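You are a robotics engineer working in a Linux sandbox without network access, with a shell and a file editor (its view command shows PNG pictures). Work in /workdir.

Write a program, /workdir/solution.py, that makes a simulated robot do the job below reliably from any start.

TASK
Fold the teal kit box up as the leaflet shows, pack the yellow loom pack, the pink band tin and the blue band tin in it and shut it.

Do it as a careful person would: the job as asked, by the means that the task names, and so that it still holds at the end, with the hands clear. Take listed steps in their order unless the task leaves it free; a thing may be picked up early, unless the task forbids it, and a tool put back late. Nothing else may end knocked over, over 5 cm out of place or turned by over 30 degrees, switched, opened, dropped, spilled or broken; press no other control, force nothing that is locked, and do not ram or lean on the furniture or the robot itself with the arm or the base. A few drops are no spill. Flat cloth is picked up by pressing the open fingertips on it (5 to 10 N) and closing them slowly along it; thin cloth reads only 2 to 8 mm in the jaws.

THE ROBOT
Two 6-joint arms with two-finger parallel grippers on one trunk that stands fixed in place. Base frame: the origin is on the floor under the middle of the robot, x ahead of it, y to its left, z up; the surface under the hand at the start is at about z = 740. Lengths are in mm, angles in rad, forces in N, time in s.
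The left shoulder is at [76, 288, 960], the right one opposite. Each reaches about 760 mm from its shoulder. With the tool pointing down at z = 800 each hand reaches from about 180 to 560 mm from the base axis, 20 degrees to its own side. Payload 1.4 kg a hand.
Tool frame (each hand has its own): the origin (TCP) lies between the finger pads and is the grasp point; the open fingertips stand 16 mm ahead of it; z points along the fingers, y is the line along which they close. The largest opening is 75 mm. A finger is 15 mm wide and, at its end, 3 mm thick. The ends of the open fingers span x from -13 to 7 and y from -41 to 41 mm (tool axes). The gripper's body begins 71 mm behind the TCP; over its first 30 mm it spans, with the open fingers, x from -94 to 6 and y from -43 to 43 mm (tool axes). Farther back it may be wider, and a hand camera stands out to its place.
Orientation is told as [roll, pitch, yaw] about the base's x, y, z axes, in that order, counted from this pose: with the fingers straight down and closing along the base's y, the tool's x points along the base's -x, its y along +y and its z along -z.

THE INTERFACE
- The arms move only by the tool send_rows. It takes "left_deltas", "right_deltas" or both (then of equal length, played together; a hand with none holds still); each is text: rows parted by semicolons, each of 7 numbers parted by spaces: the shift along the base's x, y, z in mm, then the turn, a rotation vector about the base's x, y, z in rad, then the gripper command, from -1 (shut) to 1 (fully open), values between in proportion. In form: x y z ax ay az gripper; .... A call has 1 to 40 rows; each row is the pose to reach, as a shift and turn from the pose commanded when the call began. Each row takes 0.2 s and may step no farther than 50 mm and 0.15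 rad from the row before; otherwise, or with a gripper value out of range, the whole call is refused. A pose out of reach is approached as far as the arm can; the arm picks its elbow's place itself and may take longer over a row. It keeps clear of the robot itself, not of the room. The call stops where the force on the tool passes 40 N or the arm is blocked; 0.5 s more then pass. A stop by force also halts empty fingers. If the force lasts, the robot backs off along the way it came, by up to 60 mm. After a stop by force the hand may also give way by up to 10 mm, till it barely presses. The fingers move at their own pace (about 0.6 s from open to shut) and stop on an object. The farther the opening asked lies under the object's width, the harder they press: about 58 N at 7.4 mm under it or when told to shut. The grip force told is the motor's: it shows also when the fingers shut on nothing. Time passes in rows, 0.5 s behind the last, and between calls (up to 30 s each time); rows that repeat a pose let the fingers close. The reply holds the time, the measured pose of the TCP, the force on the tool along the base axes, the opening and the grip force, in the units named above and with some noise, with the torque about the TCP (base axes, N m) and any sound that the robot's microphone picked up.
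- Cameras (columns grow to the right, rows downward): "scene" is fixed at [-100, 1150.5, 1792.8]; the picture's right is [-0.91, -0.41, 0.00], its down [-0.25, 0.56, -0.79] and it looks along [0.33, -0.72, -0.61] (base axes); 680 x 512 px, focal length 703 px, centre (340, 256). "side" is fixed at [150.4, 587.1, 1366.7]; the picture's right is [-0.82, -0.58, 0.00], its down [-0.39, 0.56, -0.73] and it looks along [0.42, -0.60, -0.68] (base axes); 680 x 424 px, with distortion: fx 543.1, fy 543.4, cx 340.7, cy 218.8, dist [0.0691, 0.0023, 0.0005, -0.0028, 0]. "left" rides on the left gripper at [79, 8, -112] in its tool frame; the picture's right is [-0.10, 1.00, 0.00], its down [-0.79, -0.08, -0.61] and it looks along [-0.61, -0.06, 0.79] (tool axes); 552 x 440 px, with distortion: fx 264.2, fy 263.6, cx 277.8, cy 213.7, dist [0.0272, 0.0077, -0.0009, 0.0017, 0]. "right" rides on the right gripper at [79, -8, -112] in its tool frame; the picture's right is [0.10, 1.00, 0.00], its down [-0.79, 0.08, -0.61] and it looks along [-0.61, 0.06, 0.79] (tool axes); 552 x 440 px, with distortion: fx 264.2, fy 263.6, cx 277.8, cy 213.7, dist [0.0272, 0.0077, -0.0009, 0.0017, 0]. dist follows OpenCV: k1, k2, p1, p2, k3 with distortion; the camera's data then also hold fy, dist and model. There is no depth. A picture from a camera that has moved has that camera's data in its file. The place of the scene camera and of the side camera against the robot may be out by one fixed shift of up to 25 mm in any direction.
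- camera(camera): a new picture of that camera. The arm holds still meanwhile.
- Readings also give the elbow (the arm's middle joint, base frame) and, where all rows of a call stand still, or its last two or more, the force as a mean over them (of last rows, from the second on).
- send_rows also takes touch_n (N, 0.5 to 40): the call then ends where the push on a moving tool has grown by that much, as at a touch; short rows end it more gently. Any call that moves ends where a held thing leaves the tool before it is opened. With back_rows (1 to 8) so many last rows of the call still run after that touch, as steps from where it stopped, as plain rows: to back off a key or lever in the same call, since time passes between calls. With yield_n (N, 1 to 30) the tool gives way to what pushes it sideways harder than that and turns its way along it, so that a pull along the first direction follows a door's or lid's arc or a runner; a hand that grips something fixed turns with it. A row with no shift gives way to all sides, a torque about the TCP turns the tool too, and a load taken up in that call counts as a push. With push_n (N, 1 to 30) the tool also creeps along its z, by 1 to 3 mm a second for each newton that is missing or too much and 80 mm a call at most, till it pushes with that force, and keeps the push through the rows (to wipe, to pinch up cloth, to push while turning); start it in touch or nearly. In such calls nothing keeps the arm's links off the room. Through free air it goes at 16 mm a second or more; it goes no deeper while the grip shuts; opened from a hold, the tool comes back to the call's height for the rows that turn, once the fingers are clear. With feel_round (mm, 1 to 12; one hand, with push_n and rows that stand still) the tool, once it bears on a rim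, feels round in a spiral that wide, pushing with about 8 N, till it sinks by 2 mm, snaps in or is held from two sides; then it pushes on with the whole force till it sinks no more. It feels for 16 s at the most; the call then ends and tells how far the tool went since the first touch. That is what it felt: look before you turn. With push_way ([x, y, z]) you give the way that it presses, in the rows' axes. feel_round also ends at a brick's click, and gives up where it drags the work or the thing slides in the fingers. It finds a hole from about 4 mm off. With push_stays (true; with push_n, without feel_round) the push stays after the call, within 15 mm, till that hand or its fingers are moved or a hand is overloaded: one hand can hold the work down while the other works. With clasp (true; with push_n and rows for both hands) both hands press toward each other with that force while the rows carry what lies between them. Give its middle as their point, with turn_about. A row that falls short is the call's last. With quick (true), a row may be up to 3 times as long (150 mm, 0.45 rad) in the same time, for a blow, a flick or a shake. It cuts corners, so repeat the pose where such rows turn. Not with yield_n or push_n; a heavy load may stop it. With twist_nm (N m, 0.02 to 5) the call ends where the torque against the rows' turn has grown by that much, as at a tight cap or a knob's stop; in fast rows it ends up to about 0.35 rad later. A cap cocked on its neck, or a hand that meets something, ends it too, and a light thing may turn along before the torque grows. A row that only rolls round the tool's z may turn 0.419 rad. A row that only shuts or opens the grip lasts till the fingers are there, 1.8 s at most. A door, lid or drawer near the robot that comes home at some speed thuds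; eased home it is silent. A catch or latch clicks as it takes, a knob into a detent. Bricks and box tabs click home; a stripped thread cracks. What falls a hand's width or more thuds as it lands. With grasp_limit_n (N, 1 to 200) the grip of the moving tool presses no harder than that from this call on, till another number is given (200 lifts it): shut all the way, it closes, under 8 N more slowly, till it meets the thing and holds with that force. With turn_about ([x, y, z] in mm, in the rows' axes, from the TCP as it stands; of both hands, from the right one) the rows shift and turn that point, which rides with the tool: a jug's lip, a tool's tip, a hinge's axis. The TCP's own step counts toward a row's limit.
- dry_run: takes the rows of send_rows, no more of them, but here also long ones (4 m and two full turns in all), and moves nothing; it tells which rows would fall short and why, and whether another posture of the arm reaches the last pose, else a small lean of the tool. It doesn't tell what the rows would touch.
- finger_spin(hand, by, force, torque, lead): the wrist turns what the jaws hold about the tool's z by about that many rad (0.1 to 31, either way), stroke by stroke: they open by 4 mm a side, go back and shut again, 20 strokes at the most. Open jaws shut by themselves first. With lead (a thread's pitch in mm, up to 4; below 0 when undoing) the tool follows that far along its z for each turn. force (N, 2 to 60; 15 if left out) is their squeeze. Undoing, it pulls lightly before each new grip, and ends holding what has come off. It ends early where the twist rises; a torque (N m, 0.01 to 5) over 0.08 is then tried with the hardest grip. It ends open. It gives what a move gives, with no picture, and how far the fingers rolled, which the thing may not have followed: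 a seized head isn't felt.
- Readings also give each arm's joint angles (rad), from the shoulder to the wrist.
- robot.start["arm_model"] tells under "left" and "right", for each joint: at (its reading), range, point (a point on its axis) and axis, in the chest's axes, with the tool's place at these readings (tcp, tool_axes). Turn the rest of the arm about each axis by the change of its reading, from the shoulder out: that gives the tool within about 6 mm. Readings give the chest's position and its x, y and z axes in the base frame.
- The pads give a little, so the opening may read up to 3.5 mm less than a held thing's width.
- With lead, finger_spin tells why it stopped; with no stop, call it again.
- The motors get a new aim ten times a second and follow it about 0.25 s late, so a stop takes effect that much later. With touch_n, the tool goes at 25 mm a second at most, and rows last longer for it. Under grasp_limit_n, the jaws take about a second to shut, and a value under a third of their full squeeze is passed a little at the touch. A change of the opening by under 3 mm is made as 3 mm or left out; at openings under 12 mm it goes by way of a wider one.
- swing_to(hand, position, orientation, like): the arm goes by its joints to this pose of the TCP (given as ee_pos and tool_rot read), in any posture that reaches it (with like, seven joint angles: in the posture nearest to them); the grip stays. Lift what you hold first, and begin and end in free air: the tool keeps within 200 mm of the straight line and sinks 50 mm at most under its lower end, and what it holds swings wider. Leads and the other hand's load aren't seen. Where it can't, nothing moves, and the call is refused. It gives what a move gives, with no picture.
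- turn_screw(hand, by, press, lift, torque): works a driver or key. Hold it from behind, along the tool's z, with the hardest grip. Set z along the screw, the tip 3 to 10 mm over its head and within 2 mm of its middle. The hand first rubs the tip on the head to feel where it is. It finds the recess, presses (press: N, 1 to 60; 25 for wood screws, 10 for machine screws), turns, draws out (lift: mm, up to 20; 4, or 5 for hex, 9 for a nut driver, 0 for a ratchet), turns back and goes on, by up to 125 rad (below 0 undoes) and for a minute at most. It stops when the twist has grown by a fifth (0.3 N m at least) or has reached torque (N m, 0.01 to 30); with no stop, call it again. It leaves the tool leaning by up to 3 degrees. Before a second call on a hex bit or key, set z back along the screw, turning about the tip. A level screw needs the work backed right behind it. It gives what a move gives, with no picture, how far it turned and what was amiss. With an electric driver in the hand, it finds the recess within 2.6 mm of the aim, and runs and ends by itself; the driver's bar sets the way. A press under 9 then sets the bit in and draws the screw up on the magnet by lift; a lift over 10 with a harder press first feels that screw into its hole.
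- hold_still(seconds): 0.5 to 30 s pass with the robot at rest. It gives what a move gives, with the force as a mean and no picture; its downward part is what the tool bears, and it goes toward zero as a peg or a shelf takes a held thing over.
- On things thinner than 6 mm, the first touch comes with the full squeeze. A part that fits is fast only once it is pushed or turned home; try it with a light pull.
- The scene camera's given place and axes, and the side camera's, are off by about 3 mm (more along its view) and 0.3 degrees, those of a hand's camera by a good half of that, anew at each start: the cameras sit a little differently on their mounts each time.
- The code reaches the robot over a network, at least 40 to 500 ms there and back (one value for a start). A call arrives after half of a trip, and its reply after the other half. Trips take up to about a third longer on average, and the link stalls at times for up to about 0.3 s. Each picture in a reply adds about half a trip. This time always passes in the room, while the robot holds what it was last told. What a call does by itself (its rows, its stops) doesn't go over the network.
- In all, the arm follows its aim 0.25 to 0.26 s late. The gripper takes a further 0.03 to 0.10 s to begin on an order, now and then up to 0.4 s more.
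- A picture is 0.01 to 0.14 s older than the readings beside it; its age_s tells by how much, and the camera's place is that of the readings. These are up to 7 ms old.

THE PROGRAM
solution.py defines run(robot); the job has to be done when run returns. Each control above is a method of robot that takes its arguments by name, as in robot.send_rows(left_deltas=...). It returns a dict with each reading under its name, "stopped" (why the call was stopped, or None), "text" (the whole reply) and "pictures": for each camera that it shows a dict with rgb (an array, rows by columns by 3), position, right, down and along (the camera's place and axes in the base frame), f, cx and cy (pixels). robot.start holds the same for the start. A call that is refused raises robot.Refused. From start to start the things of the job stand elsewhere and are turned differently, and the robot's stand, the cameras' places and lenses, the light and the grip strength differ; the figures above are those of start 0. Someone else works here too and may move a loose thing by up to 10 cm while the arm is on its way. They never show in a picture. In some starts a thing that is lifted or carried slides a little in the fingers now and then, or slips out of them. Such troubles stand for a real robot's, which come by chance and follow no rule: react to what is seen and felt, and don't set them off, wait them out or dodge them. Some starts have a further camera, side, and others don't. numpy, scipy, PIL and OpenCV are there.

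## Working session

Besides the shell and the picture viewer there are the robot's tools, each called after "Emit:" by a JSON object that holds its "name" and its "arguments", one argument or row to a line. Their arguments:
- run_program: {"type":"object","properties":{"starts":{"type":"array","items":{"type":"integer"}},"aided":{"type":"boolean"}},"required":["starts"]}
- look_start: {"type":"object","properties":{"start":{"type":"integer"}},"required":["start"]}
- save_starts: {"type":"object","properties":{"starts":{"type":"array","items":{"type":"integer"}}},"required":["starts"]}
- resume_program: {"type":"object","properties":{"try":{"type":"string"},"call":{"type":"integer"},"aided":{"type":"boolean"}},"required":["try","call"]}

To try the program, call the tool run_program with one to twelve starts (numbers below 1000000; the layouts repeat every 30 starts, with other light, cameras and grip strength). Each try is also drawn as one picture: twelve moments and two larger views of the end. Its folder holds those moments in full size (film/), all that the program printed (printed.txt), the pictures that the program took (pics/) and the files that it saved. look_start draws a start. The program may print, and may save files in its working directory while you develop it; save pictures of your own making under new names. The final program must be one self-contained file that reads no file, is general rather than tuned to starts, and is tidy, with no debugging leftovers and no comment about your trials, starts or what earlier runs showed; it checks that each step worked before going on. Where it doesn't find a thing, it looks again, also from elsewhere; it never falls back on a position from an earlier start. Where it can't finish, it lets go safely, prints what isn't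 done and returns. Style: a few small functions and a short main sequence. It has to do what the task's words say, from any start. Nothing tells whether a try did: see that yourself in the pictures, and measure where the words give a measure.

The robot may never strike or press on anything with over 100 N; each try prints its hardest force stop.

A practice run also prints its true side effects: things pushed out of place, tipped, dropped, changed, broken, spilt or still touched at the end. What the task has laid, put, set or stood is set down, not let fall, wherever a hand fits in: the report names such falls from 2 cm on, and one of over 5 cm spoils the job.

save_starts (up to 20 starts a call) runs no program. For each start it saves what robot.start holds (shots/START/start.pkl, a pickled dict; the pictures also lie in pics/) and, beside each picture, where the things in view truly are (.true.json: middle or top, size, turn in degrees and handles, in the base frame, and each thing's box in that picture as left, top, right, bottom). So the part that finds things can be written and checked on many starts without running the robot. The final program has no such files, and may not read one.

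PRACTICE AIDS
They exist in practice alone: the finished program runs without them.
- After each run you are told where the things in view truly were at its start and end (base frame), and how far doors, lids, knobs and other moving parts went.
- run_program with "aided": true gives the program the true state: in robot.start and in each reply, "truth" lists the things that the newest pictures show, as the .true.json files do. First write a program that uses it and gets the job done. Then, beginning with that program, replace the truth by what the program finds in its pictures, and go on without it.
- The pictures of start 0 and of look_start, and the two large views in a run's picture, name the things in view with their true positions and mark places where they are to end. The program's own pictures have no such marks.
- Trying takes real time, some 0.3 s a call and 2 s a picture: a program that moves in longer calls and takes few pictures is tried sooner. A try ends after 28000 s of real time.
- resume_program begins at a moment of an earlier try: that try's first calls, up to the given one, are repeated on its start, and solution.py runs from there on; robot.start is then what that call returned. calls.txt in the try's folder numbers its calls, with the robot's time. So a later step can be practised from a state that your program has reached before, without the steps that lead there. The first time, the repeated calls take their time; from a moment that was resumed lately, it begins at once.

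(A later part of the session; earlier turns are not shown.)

View /workdir/pics/a.png

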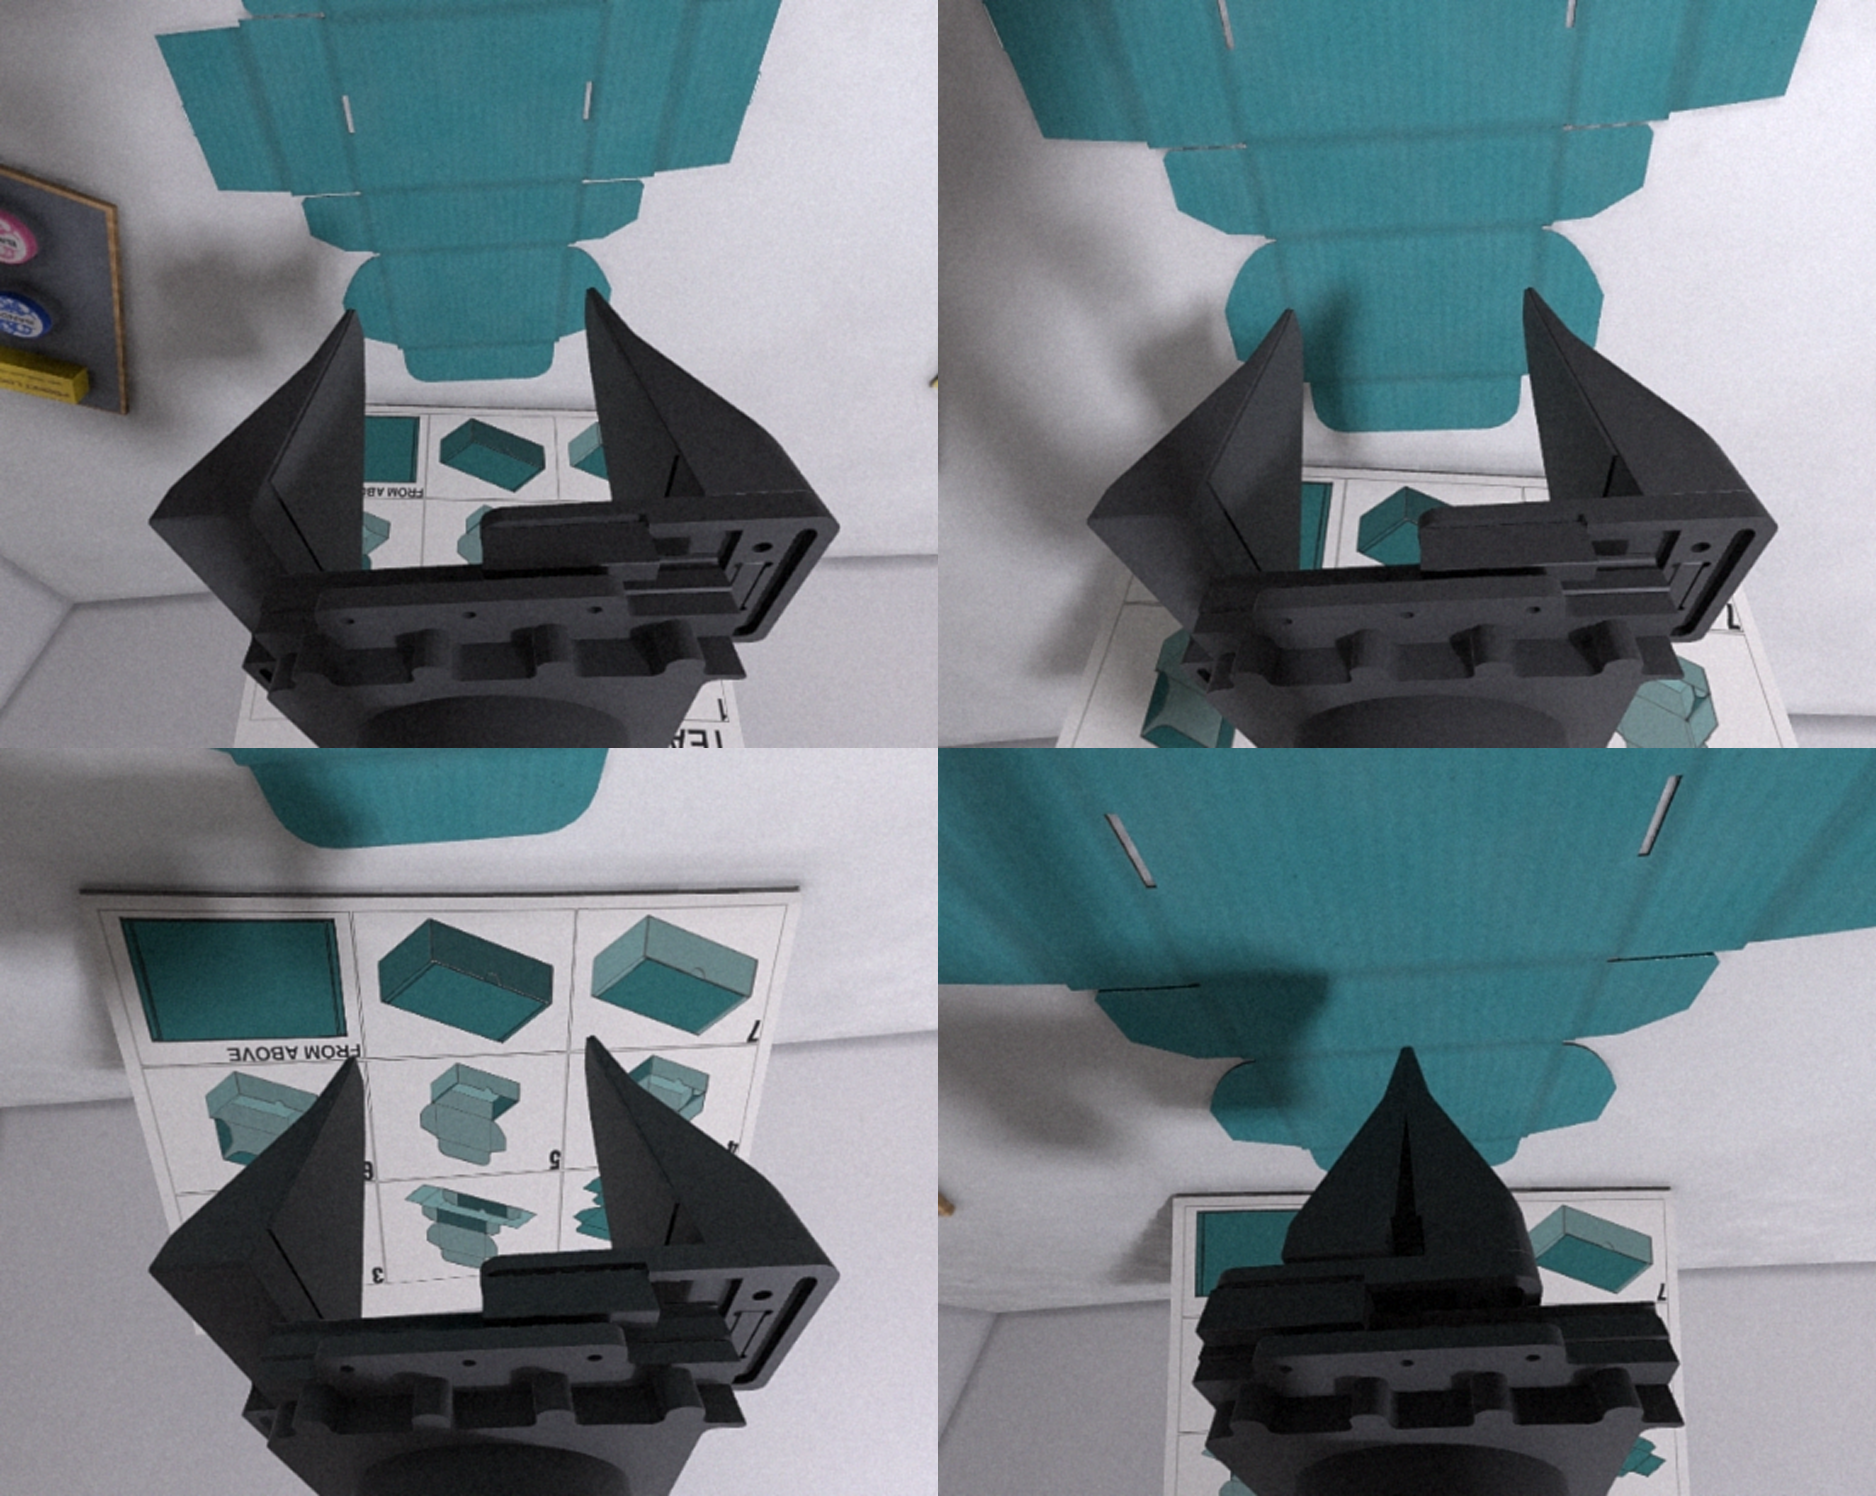

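```bash
cd /workdir; cat > dev/util.py <<'EOF'
import json,glob,pickle,numpy as np,cv2
from scipy.spatial.transform import Rotation as Rot
def loadpic(path):
    p=json.load(open(path[:-4]+'.json')); p={k:(np.array(v) if isinstance(v,list) else v) for k,v in p.items()}
    p['rgb']=cv2.imread(path)[:,:,::-1].copy(); return p
def truth(s):
    T={}
    for f in sorted(glob.glob(f'/workdir/shots/{s}/pics/*.true.json')):
        for t in json.load(open(f))['things']: T[t['name']]=t
    return T
def start(s): return pickle.load(open(f'/workdir/shots/{s}/start.pkl','rb'))
def Kd(p): return np.array([[p['f'],0,p['cx']],[0,p.get('fy',p['f']),p['cy']],[0,0,1.]]),np.array(p.get('dist',[0,0,0,0,0]),float)
def camT(p):
    T=np.eye(4);M=np.array([p['right'],p['down'],p['along']]).T
    U,_,V=np.linalg.svd(M);T[:3,:3]=U@V;T[:3,3]=p['position'];return T
def proj(p,Tcam,P):
    q=(np.asarray(P,float)-Tcam[:3,3])@Tcam[:3,:3]
    x=q[...,0]/q[...,2];y=q[...,1]/q[...,2];K,d=Kd(p);r=x*x+y*y;k=1+d[0]*r+d[1]*r*r+d[4]*r**3
    return np.stack([K[0,0]*(x*k+2*d[2]*x*y+d[3]*(r+2*x*x))+K[0,2],K[1,1]*(y*k+d[2]*(r+2*y*y)+2*d[3]*x*y)+K[1,2]],-1)
def boxT(t):
    T=np.eye(4);T[:3,:3]=Rot.from_euler('z',t['yaw'],degrees=True).as_matrix();T[:3,3]=t['centre'];return T
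def rect(p,Tcam,x0,x1,y0,y1,s,z=0.75):
    X,Y=np.meshgrid(np.arange(x0,x1,1/s),np.arange(y1,y0,-1/s))
    uv=proj(p,Tcam,np.stack([X,Y,X*0+z],-1)).astype(np.float32)
    return cv2.remap(p['rgb'],uv[...,0],uv[...,1],cv2.INTER_CUBIC)
def montage(ims,n,path,f=1):
    h=max(i.shape[0] for i in ims);w=max(i.shape[1] for i in ims)
    ims=[np.pad(i,((0,h-i.shape[0]),(0,w-i.shape[1]),(0,0))) for i in ims]
    while len(ims)%n: ims.append(ims[0]*0)
    M=np.vstack([np.hstack(ims[i:i+n]) for i in range(0,len(ims),n)])
    if f!=1: M=cv2.resize(M,None,fx=f,fy=f,interpolation=cv2.INTER_AREA if f<1 else cv2.INTER_CUBIC)
    cv2.imwrite(path,M[:,:,::-1])
EOF
python3 -c "
import sys;sys.path.insert(0,'dev')
from util import *
p=loadpic('runs/003_start10/pics/003_left.png');B=boxT(truth(10)['teal kit box'])
T=np.linalg.inv(B)@camT(p)
im=rect(p,T,-210,210,-120,260,3.5).copy()
def P(x,y): return (int((x+210)*3.5),int((260-y)*3.5))
for x in (85.7,135.7,140.4,189,77.2,113.8,127.3):
  for sg in(1,-1): cv2.line(im,P(sg*x,-120),P(sg*x,260),(255,0,0),1)
for y in (-100.5,-51,51,101,200.6,243): cv2.line(im,P(-210,y),P(210,y),(255,0,0),1)
montage([im],1,'pics/a.png')
"
```

```text
(no output)
```

View /workdir/pics/a.png

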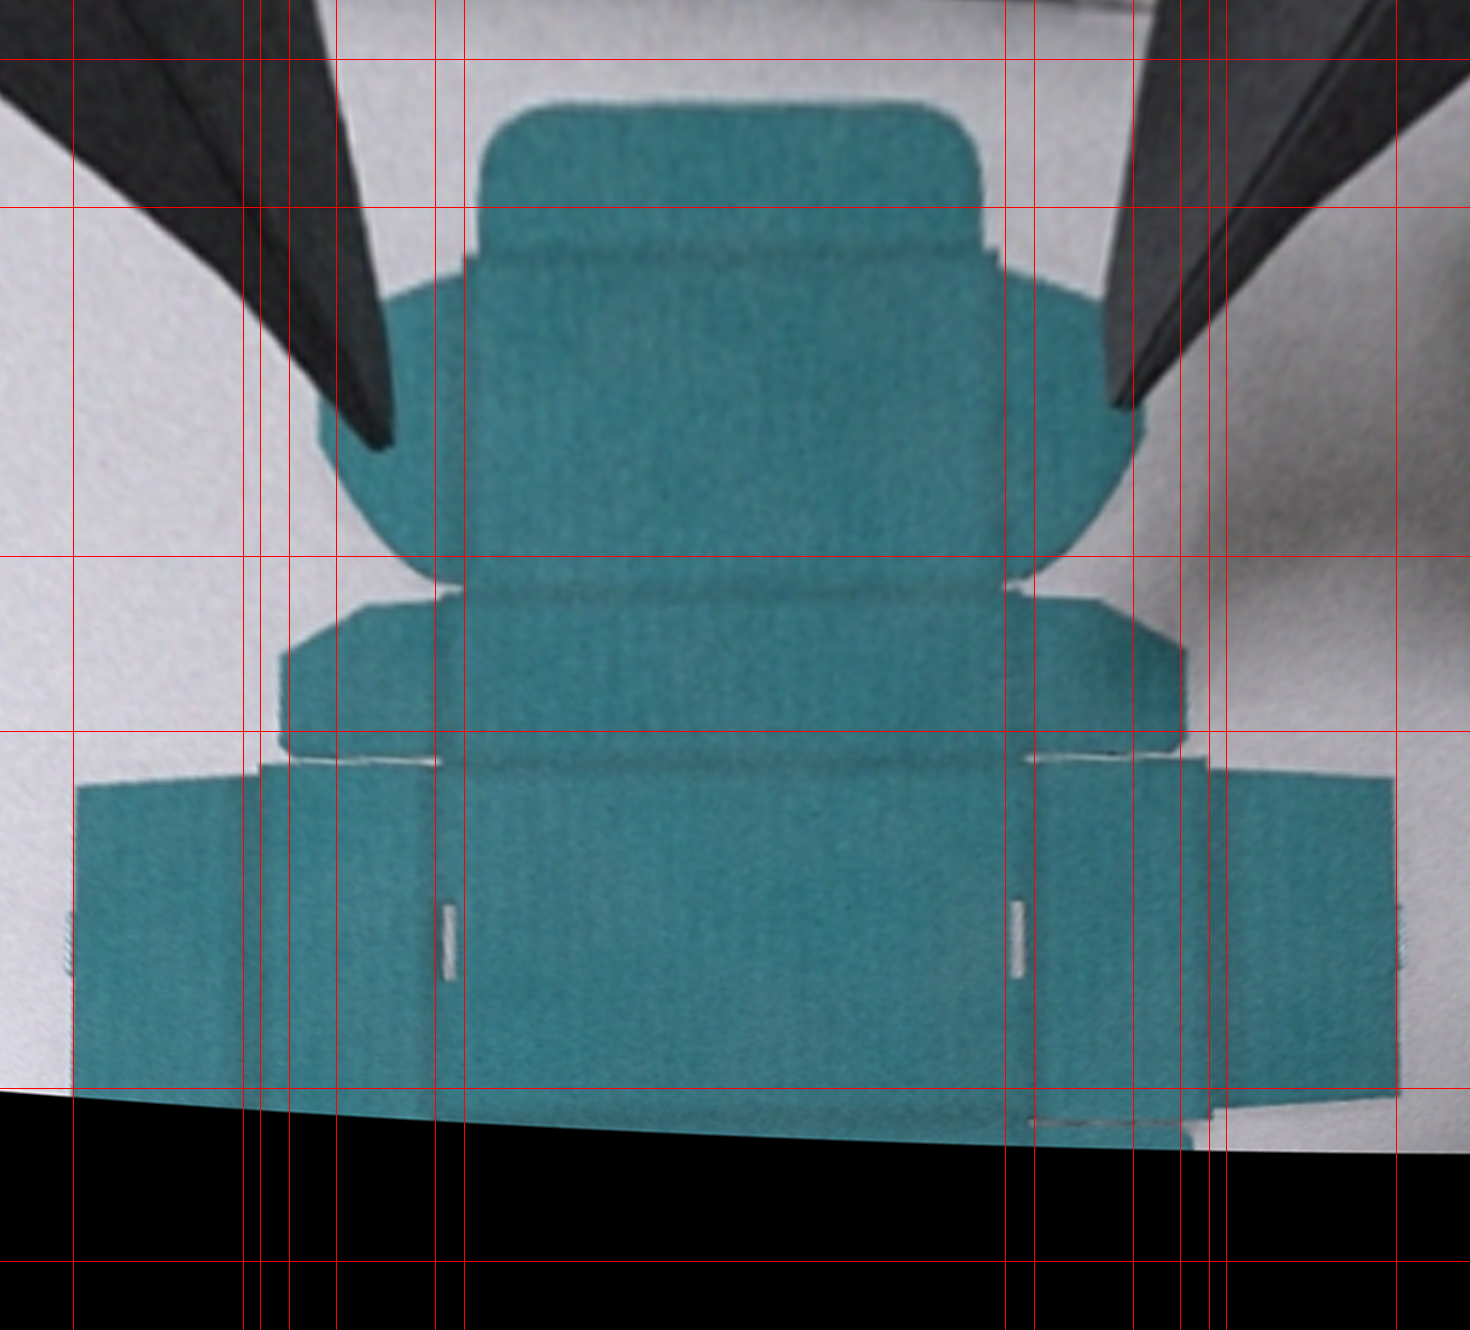

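```bash
cd /workdir; cat > dev/outline.py <<'EOF'
import sys;sys.path.insert(0,'/workdir/dev')
from util import *
from scipy.optimize import least_squares
from scipy.ndimage import map_coordinates
HALF=[(0,-90),(10,-100.5),(83,-100.5),(83,-99),(104,-98),(129,-84),(129,-57),(129,-52),(135.7,-52),(135.7,-48.5),(189,-45.3),(189,45.3),(135.7,48.5),(135.7,52),(129,52),(129,84),(104,98),(82,99),(77,102),(92,108),(107,126),(117.5,146),(117.5,180),(77,194),(77,200),(71.5,200),(71.5,225),(66,237),(52,243),(0,243)]
OUT=np.array(HALF+[(-x,y) for x,y in HALF[-2:0:-1]],float)
def samples(step=4):
    P=[];N=[]
    for a,b in zip(OUT,np.roll(OUT,-1,0)):
        L=np.linalg.norm(b-a)
        if L<8: continue
        t=(b-a)/L
        for s in np.arange(3,L-2,step): P.append([*(a+t*s),0.5]);N.append([t[1],-t[0],0])
    return np.array(P),np.array(N)
def teal(rgb):
    f=rgb.astype(np.float32)+6
    return ((f[...,1]+f[...,2])/2-f[...,0])/((f[...,1]+f[...,2])/2+f[...,0])
def upd(T,x):
    D=np.eye(4);D[:3,:3]=Rot.from_rotvec(x[:3]).as_matrix();D[:3,3]=x[3:];return T@D
def fit(p,T):
    P,N=samples();te=cv2.GaussianBlur(teal(p['rgb']),(0,0),0.8);g=p['rgb'][...,0].astype(np.float32)
    for rng in(16,10,6,4,3,3):
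        a=proj(p,T,P);n=proj(p,T,P+N)-a;tt=proj(p,T,P+np.cross(N,[0,0,1]))-a
        n2=np.stack([tt[:,1],-tt[:,0]],1);n2/=np.linalg.norm(n2,axis=1)[:,None];n=n2*np.sign((n2*n).sum(1))[:,None]
        s=np.arange(-rng-3,rng+3.1,0.5);q=a[:,None]+s[None,:,None]*n[:,None]
        v=map_coordinates(te,[q[...,1],q[...,0]],order=1,cval=np.nan);r=map_coordinates(g,[q[...,1],q[...,0]],order=1,cval=np.nan)
        sc=np.nan_to_num((v[:,:-12]-v[:,12:]>0.15)*(r[:,12:]>r[:,:-12]+40)*(r[:,7:-5]-r[:,5:-7]))
        k=sc.argmax(1);ok=sc.max(1)>8
        tgt=a+s[6:-6][k][:,None]*n
        if ok.sum()<80: return None,0,0
        x=least_squares(lambda x:((proj(p,upd(T,x),P[ok])-tgt[ok])*n[ok]).sum(1),np.zeros(6),loss='cauchy',f_scale=max(rng/5,.5),x_scale=[.003]*3+[1]*3)
        T=upd(T,x.x)
    return T,ok.sum(),np.median(np.abs(x.fun))
if __name__=='__main__':
    acc=0;W=0
    for s in range(30):
        st=start(s);B=boxT(truth(s)['teal kit box'])
        for c in('left','side','scene'):
            p=st['pictures'][c];T0=np.linalg.inv(B)@camT(p);T,n,e=fit(p,T0)
            if T is None: continue
            d=np.linalg.norm(T[:3,3]);print(s,c,n,round(e,2),np.round(T[:3,3]-T0[:3,3],1),np.round(np.degrees(Rot.from_matrix(T[:3,:3]@T0[:3,:3].T).as_rotvec()),1))
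            if n>180 and e<0.45 and d/p['f']<1.6:
                im=rect(p,T,-210,210,-120,260,4,0.5).astype(float);ok=(im.sum(-1)>200)*1.0
                ok=cv2.erode(ok,np.ones((21,21)))[...,None]
                acc=acc+im*ok;W=W+ok
    acc=acc+np.roll(acc[:,::-1],1,1);W=W+np.roll(W[:,::-1],1,1)
    im=(acc/(W+1e-6)).astype(np.uint8);np.save('/workdir/dev/avg.npy',im)
    o=im.copy();cv2.polylines(o,[np.round(np.c_[(OUT[:,0]+210)*4,(260-OUT[:,1])*4]).astype(np.int32)],True,(255,0,0))
    montage([o[:,800:]],1,'/workdir/pics/a.png')
EOF
python3 dev/outline.py | awk 'NR%3==1' | head -30
```

```text
0 left 232 0.44 [ 6.2  5.2 -3.1] [ 0.4  1.9 -0.8]
1 left 254 0.03 [1.8 8.8 1.8] [-1.9  2.   3.7]
2 left 196 0.46 [3.  3.9 0. ] [-0.7  0.5  3.3]
3 left 262 0.42 [ 9.1 -0.8 -3.5] [2.1 2.  3.7]
4 left 241 0.47 [ 9.7 -4.6 -3.3] [2.1 0.9 2.9]
5 left 240 0.45 [-3.4  0.9 -0.7] [-0.1 -0.8 -3.1]
6 left 232 0.48 [-5.5  2.  -5. ] [ 0.7  1.3 -2.7]
7 left 186 0.47 [-2.5  8.8  1. ] [-1.7 -0.3  4.3]
8 left 275 0.48 [ 1.5 -3.   0.3] [ 1.4 -0.6  1.3]
9 left 238 0.49 [-7.9  7.8 -3.9] [ 0.   2.6 -0.9]
10 left 230 0.47 [ 1.1  2.2 -2.7] [ 1.1  0.  -0.2]
11 left 251 0.02 [-2.8  4.9  0.8] [ 0.6  0.8 -4.9]
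12 left 240 0.46 [-0.8  3.1 -3.9] [-0.1 -0.1  0.6]
13 left 212 0.46 [-13.5  14.2   8.8] [-5.3 -1.5  1. ]
14 left 285 0.43 [-5.2  4.   2.6] [-2.1 -2.2  2.4]
15 left 254 0.42 [11.3  2.4 -7.7] [2.2 0.  3.3]
16 left 239 0.28 [-0.7 -5.4 -4.5] [ 0.4 -3.  -0.9]
17 left 267 0.49 [1.  6.1 4.4] [-2.8 -1.2  3.5]
18 left 282 0.48 [-2.9  1.6 -1.1] [-0.7 -0.8 -0.3]
19 left 273 0.38 [14.1 -4.9 -9.4] [ 5.3  2.4 -2.3]
20 left 226 0.47 [ 2.9  2.2 -1.6] [-1.  -0.   3.7]
21 left 289 0.05 [1.1 5.8 0.8] [-1.3 -0.5  2.9]
22 left 256 0.47 [-4.4 11.7  4.6] [-3.1 -0.1  3.3]
23 left 249 0.03 [ 1.  -2.2  0.7] [ 0.1 -1.5  0.2]
24 left 270 0.46 [ 6.3 -3.1 -1. ] [-0.  -2.1  3.8]
25 left 276 0.09 [ 9.9  1.7 -3.4] [2.2 0.9 2.9]
26 left 237 0.36 [5.9 6.6 1.7] [-1.3  0.9  1.4]
27 left 259 0.42 [ 6.9 -5.7 -2.6] [ 2.1 -1.5  1.3]
28 left 255 0.41 [ 0.7  7.6 -1.1] [ 0.8  1.3 -2.5]
29 left 284 0.44 [-1.2  1.6 -1.4] [0.4 0.3 0.4]
```

View /workdir/pics/a.png

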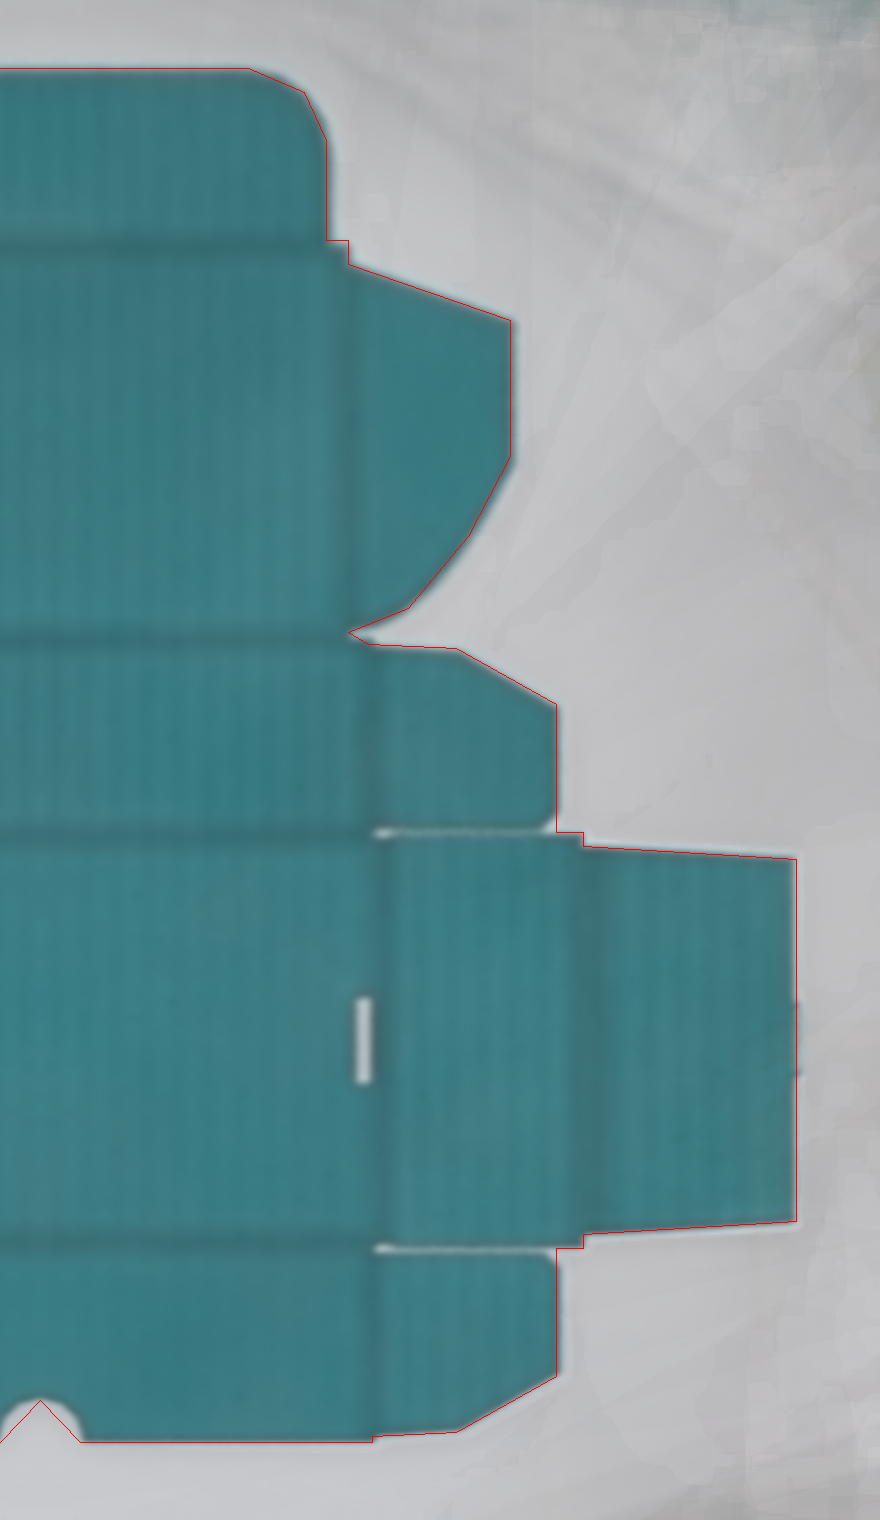

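```bash
cd /workdir; cat > dev/kin.py <<'EOF'
import numpy as np
from scipy.spatial.transform import Rotation as Rot
R0=np.diag([-1.,1,-1])
JI=[0,1,3,4,5,6]
def mk(R,p):
    T=np.eye(4);T[:3,:3]=R;T[:3,3]=p;return T
def inv(T): return mk(T[:3,:3].T,-T[:3,:3].T@T[:3,3])
def rv(v):
    v=np.asarray(v,float);a=np.linalg.norm(v)
    if a<1e-12: return np.eye(3)
    x,y,z=v/a;K=np.array([[0,-z,y],[z,0,-x],[-y,x,0]]);return np.eye(3)+np.sin(a)*K+(1-np.cos(a))*K@K
def lg(R): return Rot.from_matrix(R).as_rotvec()
def read(r,h): return mk(Rot.from_euler('xyz',r[h+'_tool_rot']).as_matrix()@R0,r[h+'_ee_pos'])
def tool(p,roll=0,pitch=0,yaw=0): return mk(Rot.from_euler('xyz',[roll,pitch,yaw],degrees=True).as_matrix()@R0,p)
def ftool(p,yaw=0,pitch=0,roll=0): return mk(Rot.from_euler('ZYX',[yaw,pitch,roll],degrees=True).as_matrix()@R0,p)
class Kin:
    def __init__(s,m,chest=(0,0,960)):
        s.at=np.array(m['at'])[JI];s.rng=np.array(m['range'])[JI];s.pt=np.array(m['point'])[JI]+chest
        s.ax=np.array(m['axis'])[JI];s.ax/=np.linalg.norm(s.ax,axis=1)[:,None]
        U,_,V=np.linalg.svd(np.array(m['tool_axes']).T);s.T0=mk(U@V,np.array(m['tcp'])+chest)
    def fk(s,q,full=False):
        T=np.eye(4);A=[];P=[]
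        for i in range(6):
            A.append(T[:3,:3]@s.ax[i]);P.append(T[:3,:3]@s.pt[i]+T[:3,3])
            R=rv(s.ax[i]*(q[i]-s.at[i]));T=T@mk(R,s.pt[i]-R@s.pt[i])
        T=T@s.T0
        return (T,np.array(A),np.array(P)) if full else T
    def jac(s,q):
        T,A,P=s.fk(q,True);return T,np.vstack([np.cross(A,T[:3,3]-P).T,A.T])
    def ik(s,G,q=None,clip=False):
        q=np.array(s.at if q is None else q,float)
        for _ in range(60):
            T,J=s.jac(q);e=np.r_[G[:3,3]-T[:3,3],200*lg(G[:3,:3]@T[:3,:3].T)];J[3:]*=200
            if np.linalg.norm(e)<.02: break
            d=np.linalg.solve(J.T@J+25*np.eye(6),J.T@e);q+=d*min(1,.4/np.abs(d).max())
            if clip:q=np.clip(q,*s.rng.T)
        return q,np.linalg.norm(e)
    def margin(s,q): return np.minimum(q-s.rng[:,0],s.rng[:,1]-q)
EOF
cat > dev/rig0.py <<'EOF'
import numpy as np,pickle,time
from kin import *
H=('left','right')
def interp(A,B,mm,rad=0.12):
    d=B[:3,3]-A[:3,3];w=lg(B[:3,:3]@A[:3,:3].T);n=int(max(np.linalg.norm(d)/mm,np.linalg.norm(w)/rad))+1
    return [mk(rv(w*k/n)@A[:3,:3],A[:3,3]+d*k/n) for k in range(1,n+1)]
class Rig:
    def __init__(s,robot):
        s.robot=robot;s.r=robot.start;s.cmd={h:read(s.r,h) for h in H};s.g={h:s.r[h+'_grip_width']/37.5-1 for h in H}
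        s.g={h:float(np.clip(v,-1,1)) for h,v in s.g.items()}
        s.log=[]
    def q(s,h): return np.array(s.r[h+'_joint angles'])[JI]
    def play(s,paths,**o):
        n=max(len(p) for p in paths.values())
        for i in range(0,n,40):
            kw={}
            for h,p in paths.items():
                p=(p+[p[-1]]*n)[:n][i:i+40];C=s.cmd[h]
                kw[h+'_deltas']=';'.join(' '.join('%.4f'%v for v in[*(T[:3,3]-C[:3,3]),*lg(T[:3,:3]@C[:3,:3].T),s.g[h]]) for T in p)
                s.cmd[h]=p[-1]
            s.r=s.robot.send_rows(**kw,**o)
            odd=[l for l in s.r['text'].split('\n') if not l.startswith(('left_','right_','chest','clock','left joints','right joints'))]
            if odd: print('   !',odd,s.r['stopped'])
            if s.r['stopped'] or any('out of reach' in l for l in odd):
                for h in paths: s.cmd[h]=read(s.r,h)
                break
        return s.r
    def go(s,h,T,mm=30,hold=2,**o): return s.play({h:interp(s.cmd[h],T,mm)+[T]*hold},**o)
    def snap(s,c):
        r=s.robot.camera(camera=c);s.truth=r.get('truth');return r['pictures'][c]
EOF
cat > solution.py <<'EOF'
import sys;sys.path.insert(0,'/workdir/dev')
from rig0 import *
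def run(robot):
    g=Rig(robot);K={h:Kin(robot.start['arm_model'][h]) for h in H}
    b=[t for t in robot.start['truth'] if t['name']=='teal kit box'][0];c=np.array(b['centre'])
    rs=np.random.RandomState(0);D=[]
    park={'left':tool([250,400,950]),'right':tool([250,-400,950])}
    for h,o in(('left','right'),('right','left')):
        g.go(o,park[o]);n=0
        while n<22:
            yaw=rs.uniform(-110,110);T=ftool([0,0,0],yaw,rs.uniform(-35,15),rs.uniform(-20,20))
            aim=c+[rs.uniform(-20,80),rs.uniform(-70,70),0];v=T[:3,:3]@np.array([-.3,0,.95]);cam=aim-v*rs.uniform(190,270)
            T[:3,3]=cam-T[:3,:3]@[79,0,-112]
            if T[2,3]<800 or T[0,3]>c[0]+120: continue
            q=g.q(h);ok=True
            for W in interp(g.cmd[h],T,30):
                q,e=K[h].ik(W,q);ok&=e<1 and K[h].margin(q).min()>.08
            if not ok: continue
            g.go(h,T,hold=3);p=g.snap(h);n+=1
            D.append(dict(h=h,q=g.q(h),T=read(g.r,h),cmd=T,qcmd=q,pic=p,f=g.r[h+'_wrist_force']))
        g.go(h,tool(g.cmd[h][:3,3]*[1,1,0]+[0,0,930]))
    pickle.dump((D,b,robot.start['arm_model']),open('cal.pkl','wb'))
    g.go('right',park['right'])
    g.go('left',tool([330,100,900],0,-20,-60));g.go('right',tool([400,-130,830],0,0,0))
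    for e,gr in(((0,0,0),1),((0,0,0),-1),((0,0,60),-1),((0,0,90),1),((30,0,0),1),((45,0,0),-1)):
        g.g['right']=gr;g.go('right',tool([400,-130,830],*e),hold=4);g.snap('left');g.snap('side');print(g.r['right_ee_pos'],g.r['right_tool_rot'])
EOF
```

```text
(no output)
```

Emit:
{"name": "run_program", "arguments": {
  "starts": [29],
  "aided": true
}}

```text
start 29: the program ran to its end; ended at 219 s after 113 calls; force stops 0; side effects: none; picture: runs/004_start29/film.png
truly, at the start (base frame, mm): teal kit box middle [345.0, 20.0, 741.0], turned -99.0 degrees; yellow loom pack middle [407.0, -291.0, 758.0], turned -46.0 degrees; teal kit box inside top [349.0, 19.0, 742.0], turned -99.0 degrees; pink band tin middle [300.0, -395.0, 757.0], turned -46.0 degrees; blue band tin middle [353.0, -343.0, 757.0], turned -46.0 degrees; party goods board middle [353.0, -343.0, 744.0], turned -46.0 degrees; teal kit box front wall middle [270.0, 32.0, 741.0], turned to 0.0 degrees (shut 90.0, open 0.0); teal kit box right front ear middle [255.0, -72.0, 741.0], turned to -0.0 degrees (shut 90.0, open 0.0); teal kit box right outer wall middle [327.0, -90.0, 741.0], turned to -0.0 degrees (shut 90.0, open 0.0); teal kit box right inner wall middle [319.0, -143.0, 741.0], turned to -0.0 degrees (shut 90.0, open 0.0); teal kit box right wall top middle [323.0, -117.0, 741.0], turned to -0.0 degrees (shut 90.0, open 0.0); teal kit box left front ear middle [288.0, 136.0, 741.0], turned to -0.0 degrees (shut 90.0, open 0.0); teal kit box back wall middle [420.0, 8.0, 741.0], turned to -0.0 degrees (shut 90.0, open 0.0); teal kit box left outer wall middle [362.0, 130.0, 741.0], turned to -0.0 degrees (shut 90.0, open 0.0); teal kit box right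 back ear middle [402.0, -96.0, 741.0], turned to 0.0 degrees (shut 90.0, open 0.0); teal kit box left wall top middle [366.0, 157.0, 741.0], turned to -0.0 degrees (shut 90.0, open 0.0)
truly, at the end (base frame, mm): teal kit box middle [345.0, 20.0, 741.0], turned -99.0 degrees; yellow loom pack middle [407.0, -291.0, 758.0], turned -46.0 degrees; teal kit box inside top [349.0, 19.0, 742.0], turned -99.0 degrees; pink band tin middle [300.0, -395.0, 757.0], turned -46.0 degrees; blue band tin middle [353.0, -343.0, 757.0], turned -46.0 degrees; teal kit box right back ear middle [402.0, -96.0, 741.0], turned to 0.0 degrees (shut 90.0, open 0.0); teal kit box right wall top middle [323.0, -117.0, 741.0], turned to -0.0 degrees (shut 90.0, open 0.0); teal kit box right inner wall middle [319.0, -143.0, 741.0], turned to -0.0 degrees (shut 90.0, open 0.0); teal kit box right outer wall middle [327.0, -90.0, 741.0], turned to -0.0 degrees (shut 90.0, open 0.0); teal kit box right lid wing middle [480.0, -99.0, 741.0], turned to 0.0 degrees (shut 90.0, open 0.0); teal kit box left outer wall middle [362.0, 130.0, 741.0], turned to -0.0 degrees (shut 90.0, open 0.0); teal kit box back wall middle [420.0, 8.0, 741.0], turned to -0.0 degrees (shut 90.0, open 0.0); teal kit box left front ear middle [288.0, 136.0, 741.0], turned to -0.0 degrees (shut 90.0, open 0.0); teal kit box left wall top middle [366.0, 157.0, 741.0], turned to -0.0 degrees (shut 90.0, open 0.0); teal kit box right front ear middle [255.0, -72.0, 741.0], turned to -0.0 degrees (shut 90.0, open 0.0); teal kit box lid middle [494.0, -4.0, 741.0], turned to -0.0 degrees (shut 90.0, open 0.0)
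truly, parts that move: teal kit box front wall turns from 90 (shut) to 0 (open) degrees: 0 at the start, 0 to 0 on the way, 0 at the end; teal kit box right front ear turns from 90 (shut) to 0 (open) degrees: -0 at the start, -0 to -0 on the way, -0 at the end; teal kit box right outer wall turns from 90 (shut) to 0 (open) degrees: -0 at the start, -0 to -0 on the way, -0 at the end; teal kit box right inner wall turns from 90 (shut) to 0 (open) degrees: -0 at the start, -0 to -0 on the way, -0 at the end; teal kit box right wall top turns from 90 (shut) to 0 (open) degrees: -0 at the start, -0 to -0 on the way, -0 at the end; teal kit box left front ear turns from 90 (shut) to 0 (open) degrees: -0 at the start, -0 to -0 on the way, -0 at the end; teal kit box back wall turns from 90 (shut) to 0 (open) degrees: -0 at the start, -0 to -0 on the way, -0 at the end; teal kit box left outer wall turns from 90 (shut) to 0 (open) degrees: -0 at the start, -0 to -0 on the way, -0 at the end
[399.1, -129.3, 832.4] [0.005, -0.014, -0.004]
[399.0, -128.2, 832.9] [0.003, -0.005, -0.003]
[399.8, -131.7, 826.7] [0.005, 0.007, 1.042]
[398.5, -132.0, 828.0] [0.009, 0.004, 1.564]
[398.1, -130.9, 827.3] [0.519, 0.007, 0.003]
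[399.3, -129.1, 831.5] [0.782, -0.005, -0.001]
```

```bash
cd /workdir; ls runs/004_start29 runs/004_start29/pics | tail -32; python3 -c "
import sys;sys.path.insert(0,'dev')
from util import *
fs=sorted(glob.glob('runs/004_start29/pics/*_left.png'))[-6:]
gs=sorted(glob.glob('runs/004_start29/pics/*_side.png'))[-6:]
montage([loadpic(f)['rgb'][::-1,::-1] for f in fs]+[loadpic(f)['rgb'][:,60:612] for f in gs],3,'pics/a.png')
"
```

```text
106_right.json
106_right.png
108_right.json
108_right.png
111_right.json
111_right.png
113_right.json
113_right.png
121_left.json
121_left.png
122_side.json
122_side.png
124_left.json
124_left.png
125_side.json
125_side.png
127_left.json
127_left.png
128_side.json
128_side.png
131_left.json
131_left.png
132_side.json
132_side.png
134_left.json
134_left.png
135_side.json
135_side.png
137_left.json
137_left.png
138_side.json
138_side.png
```

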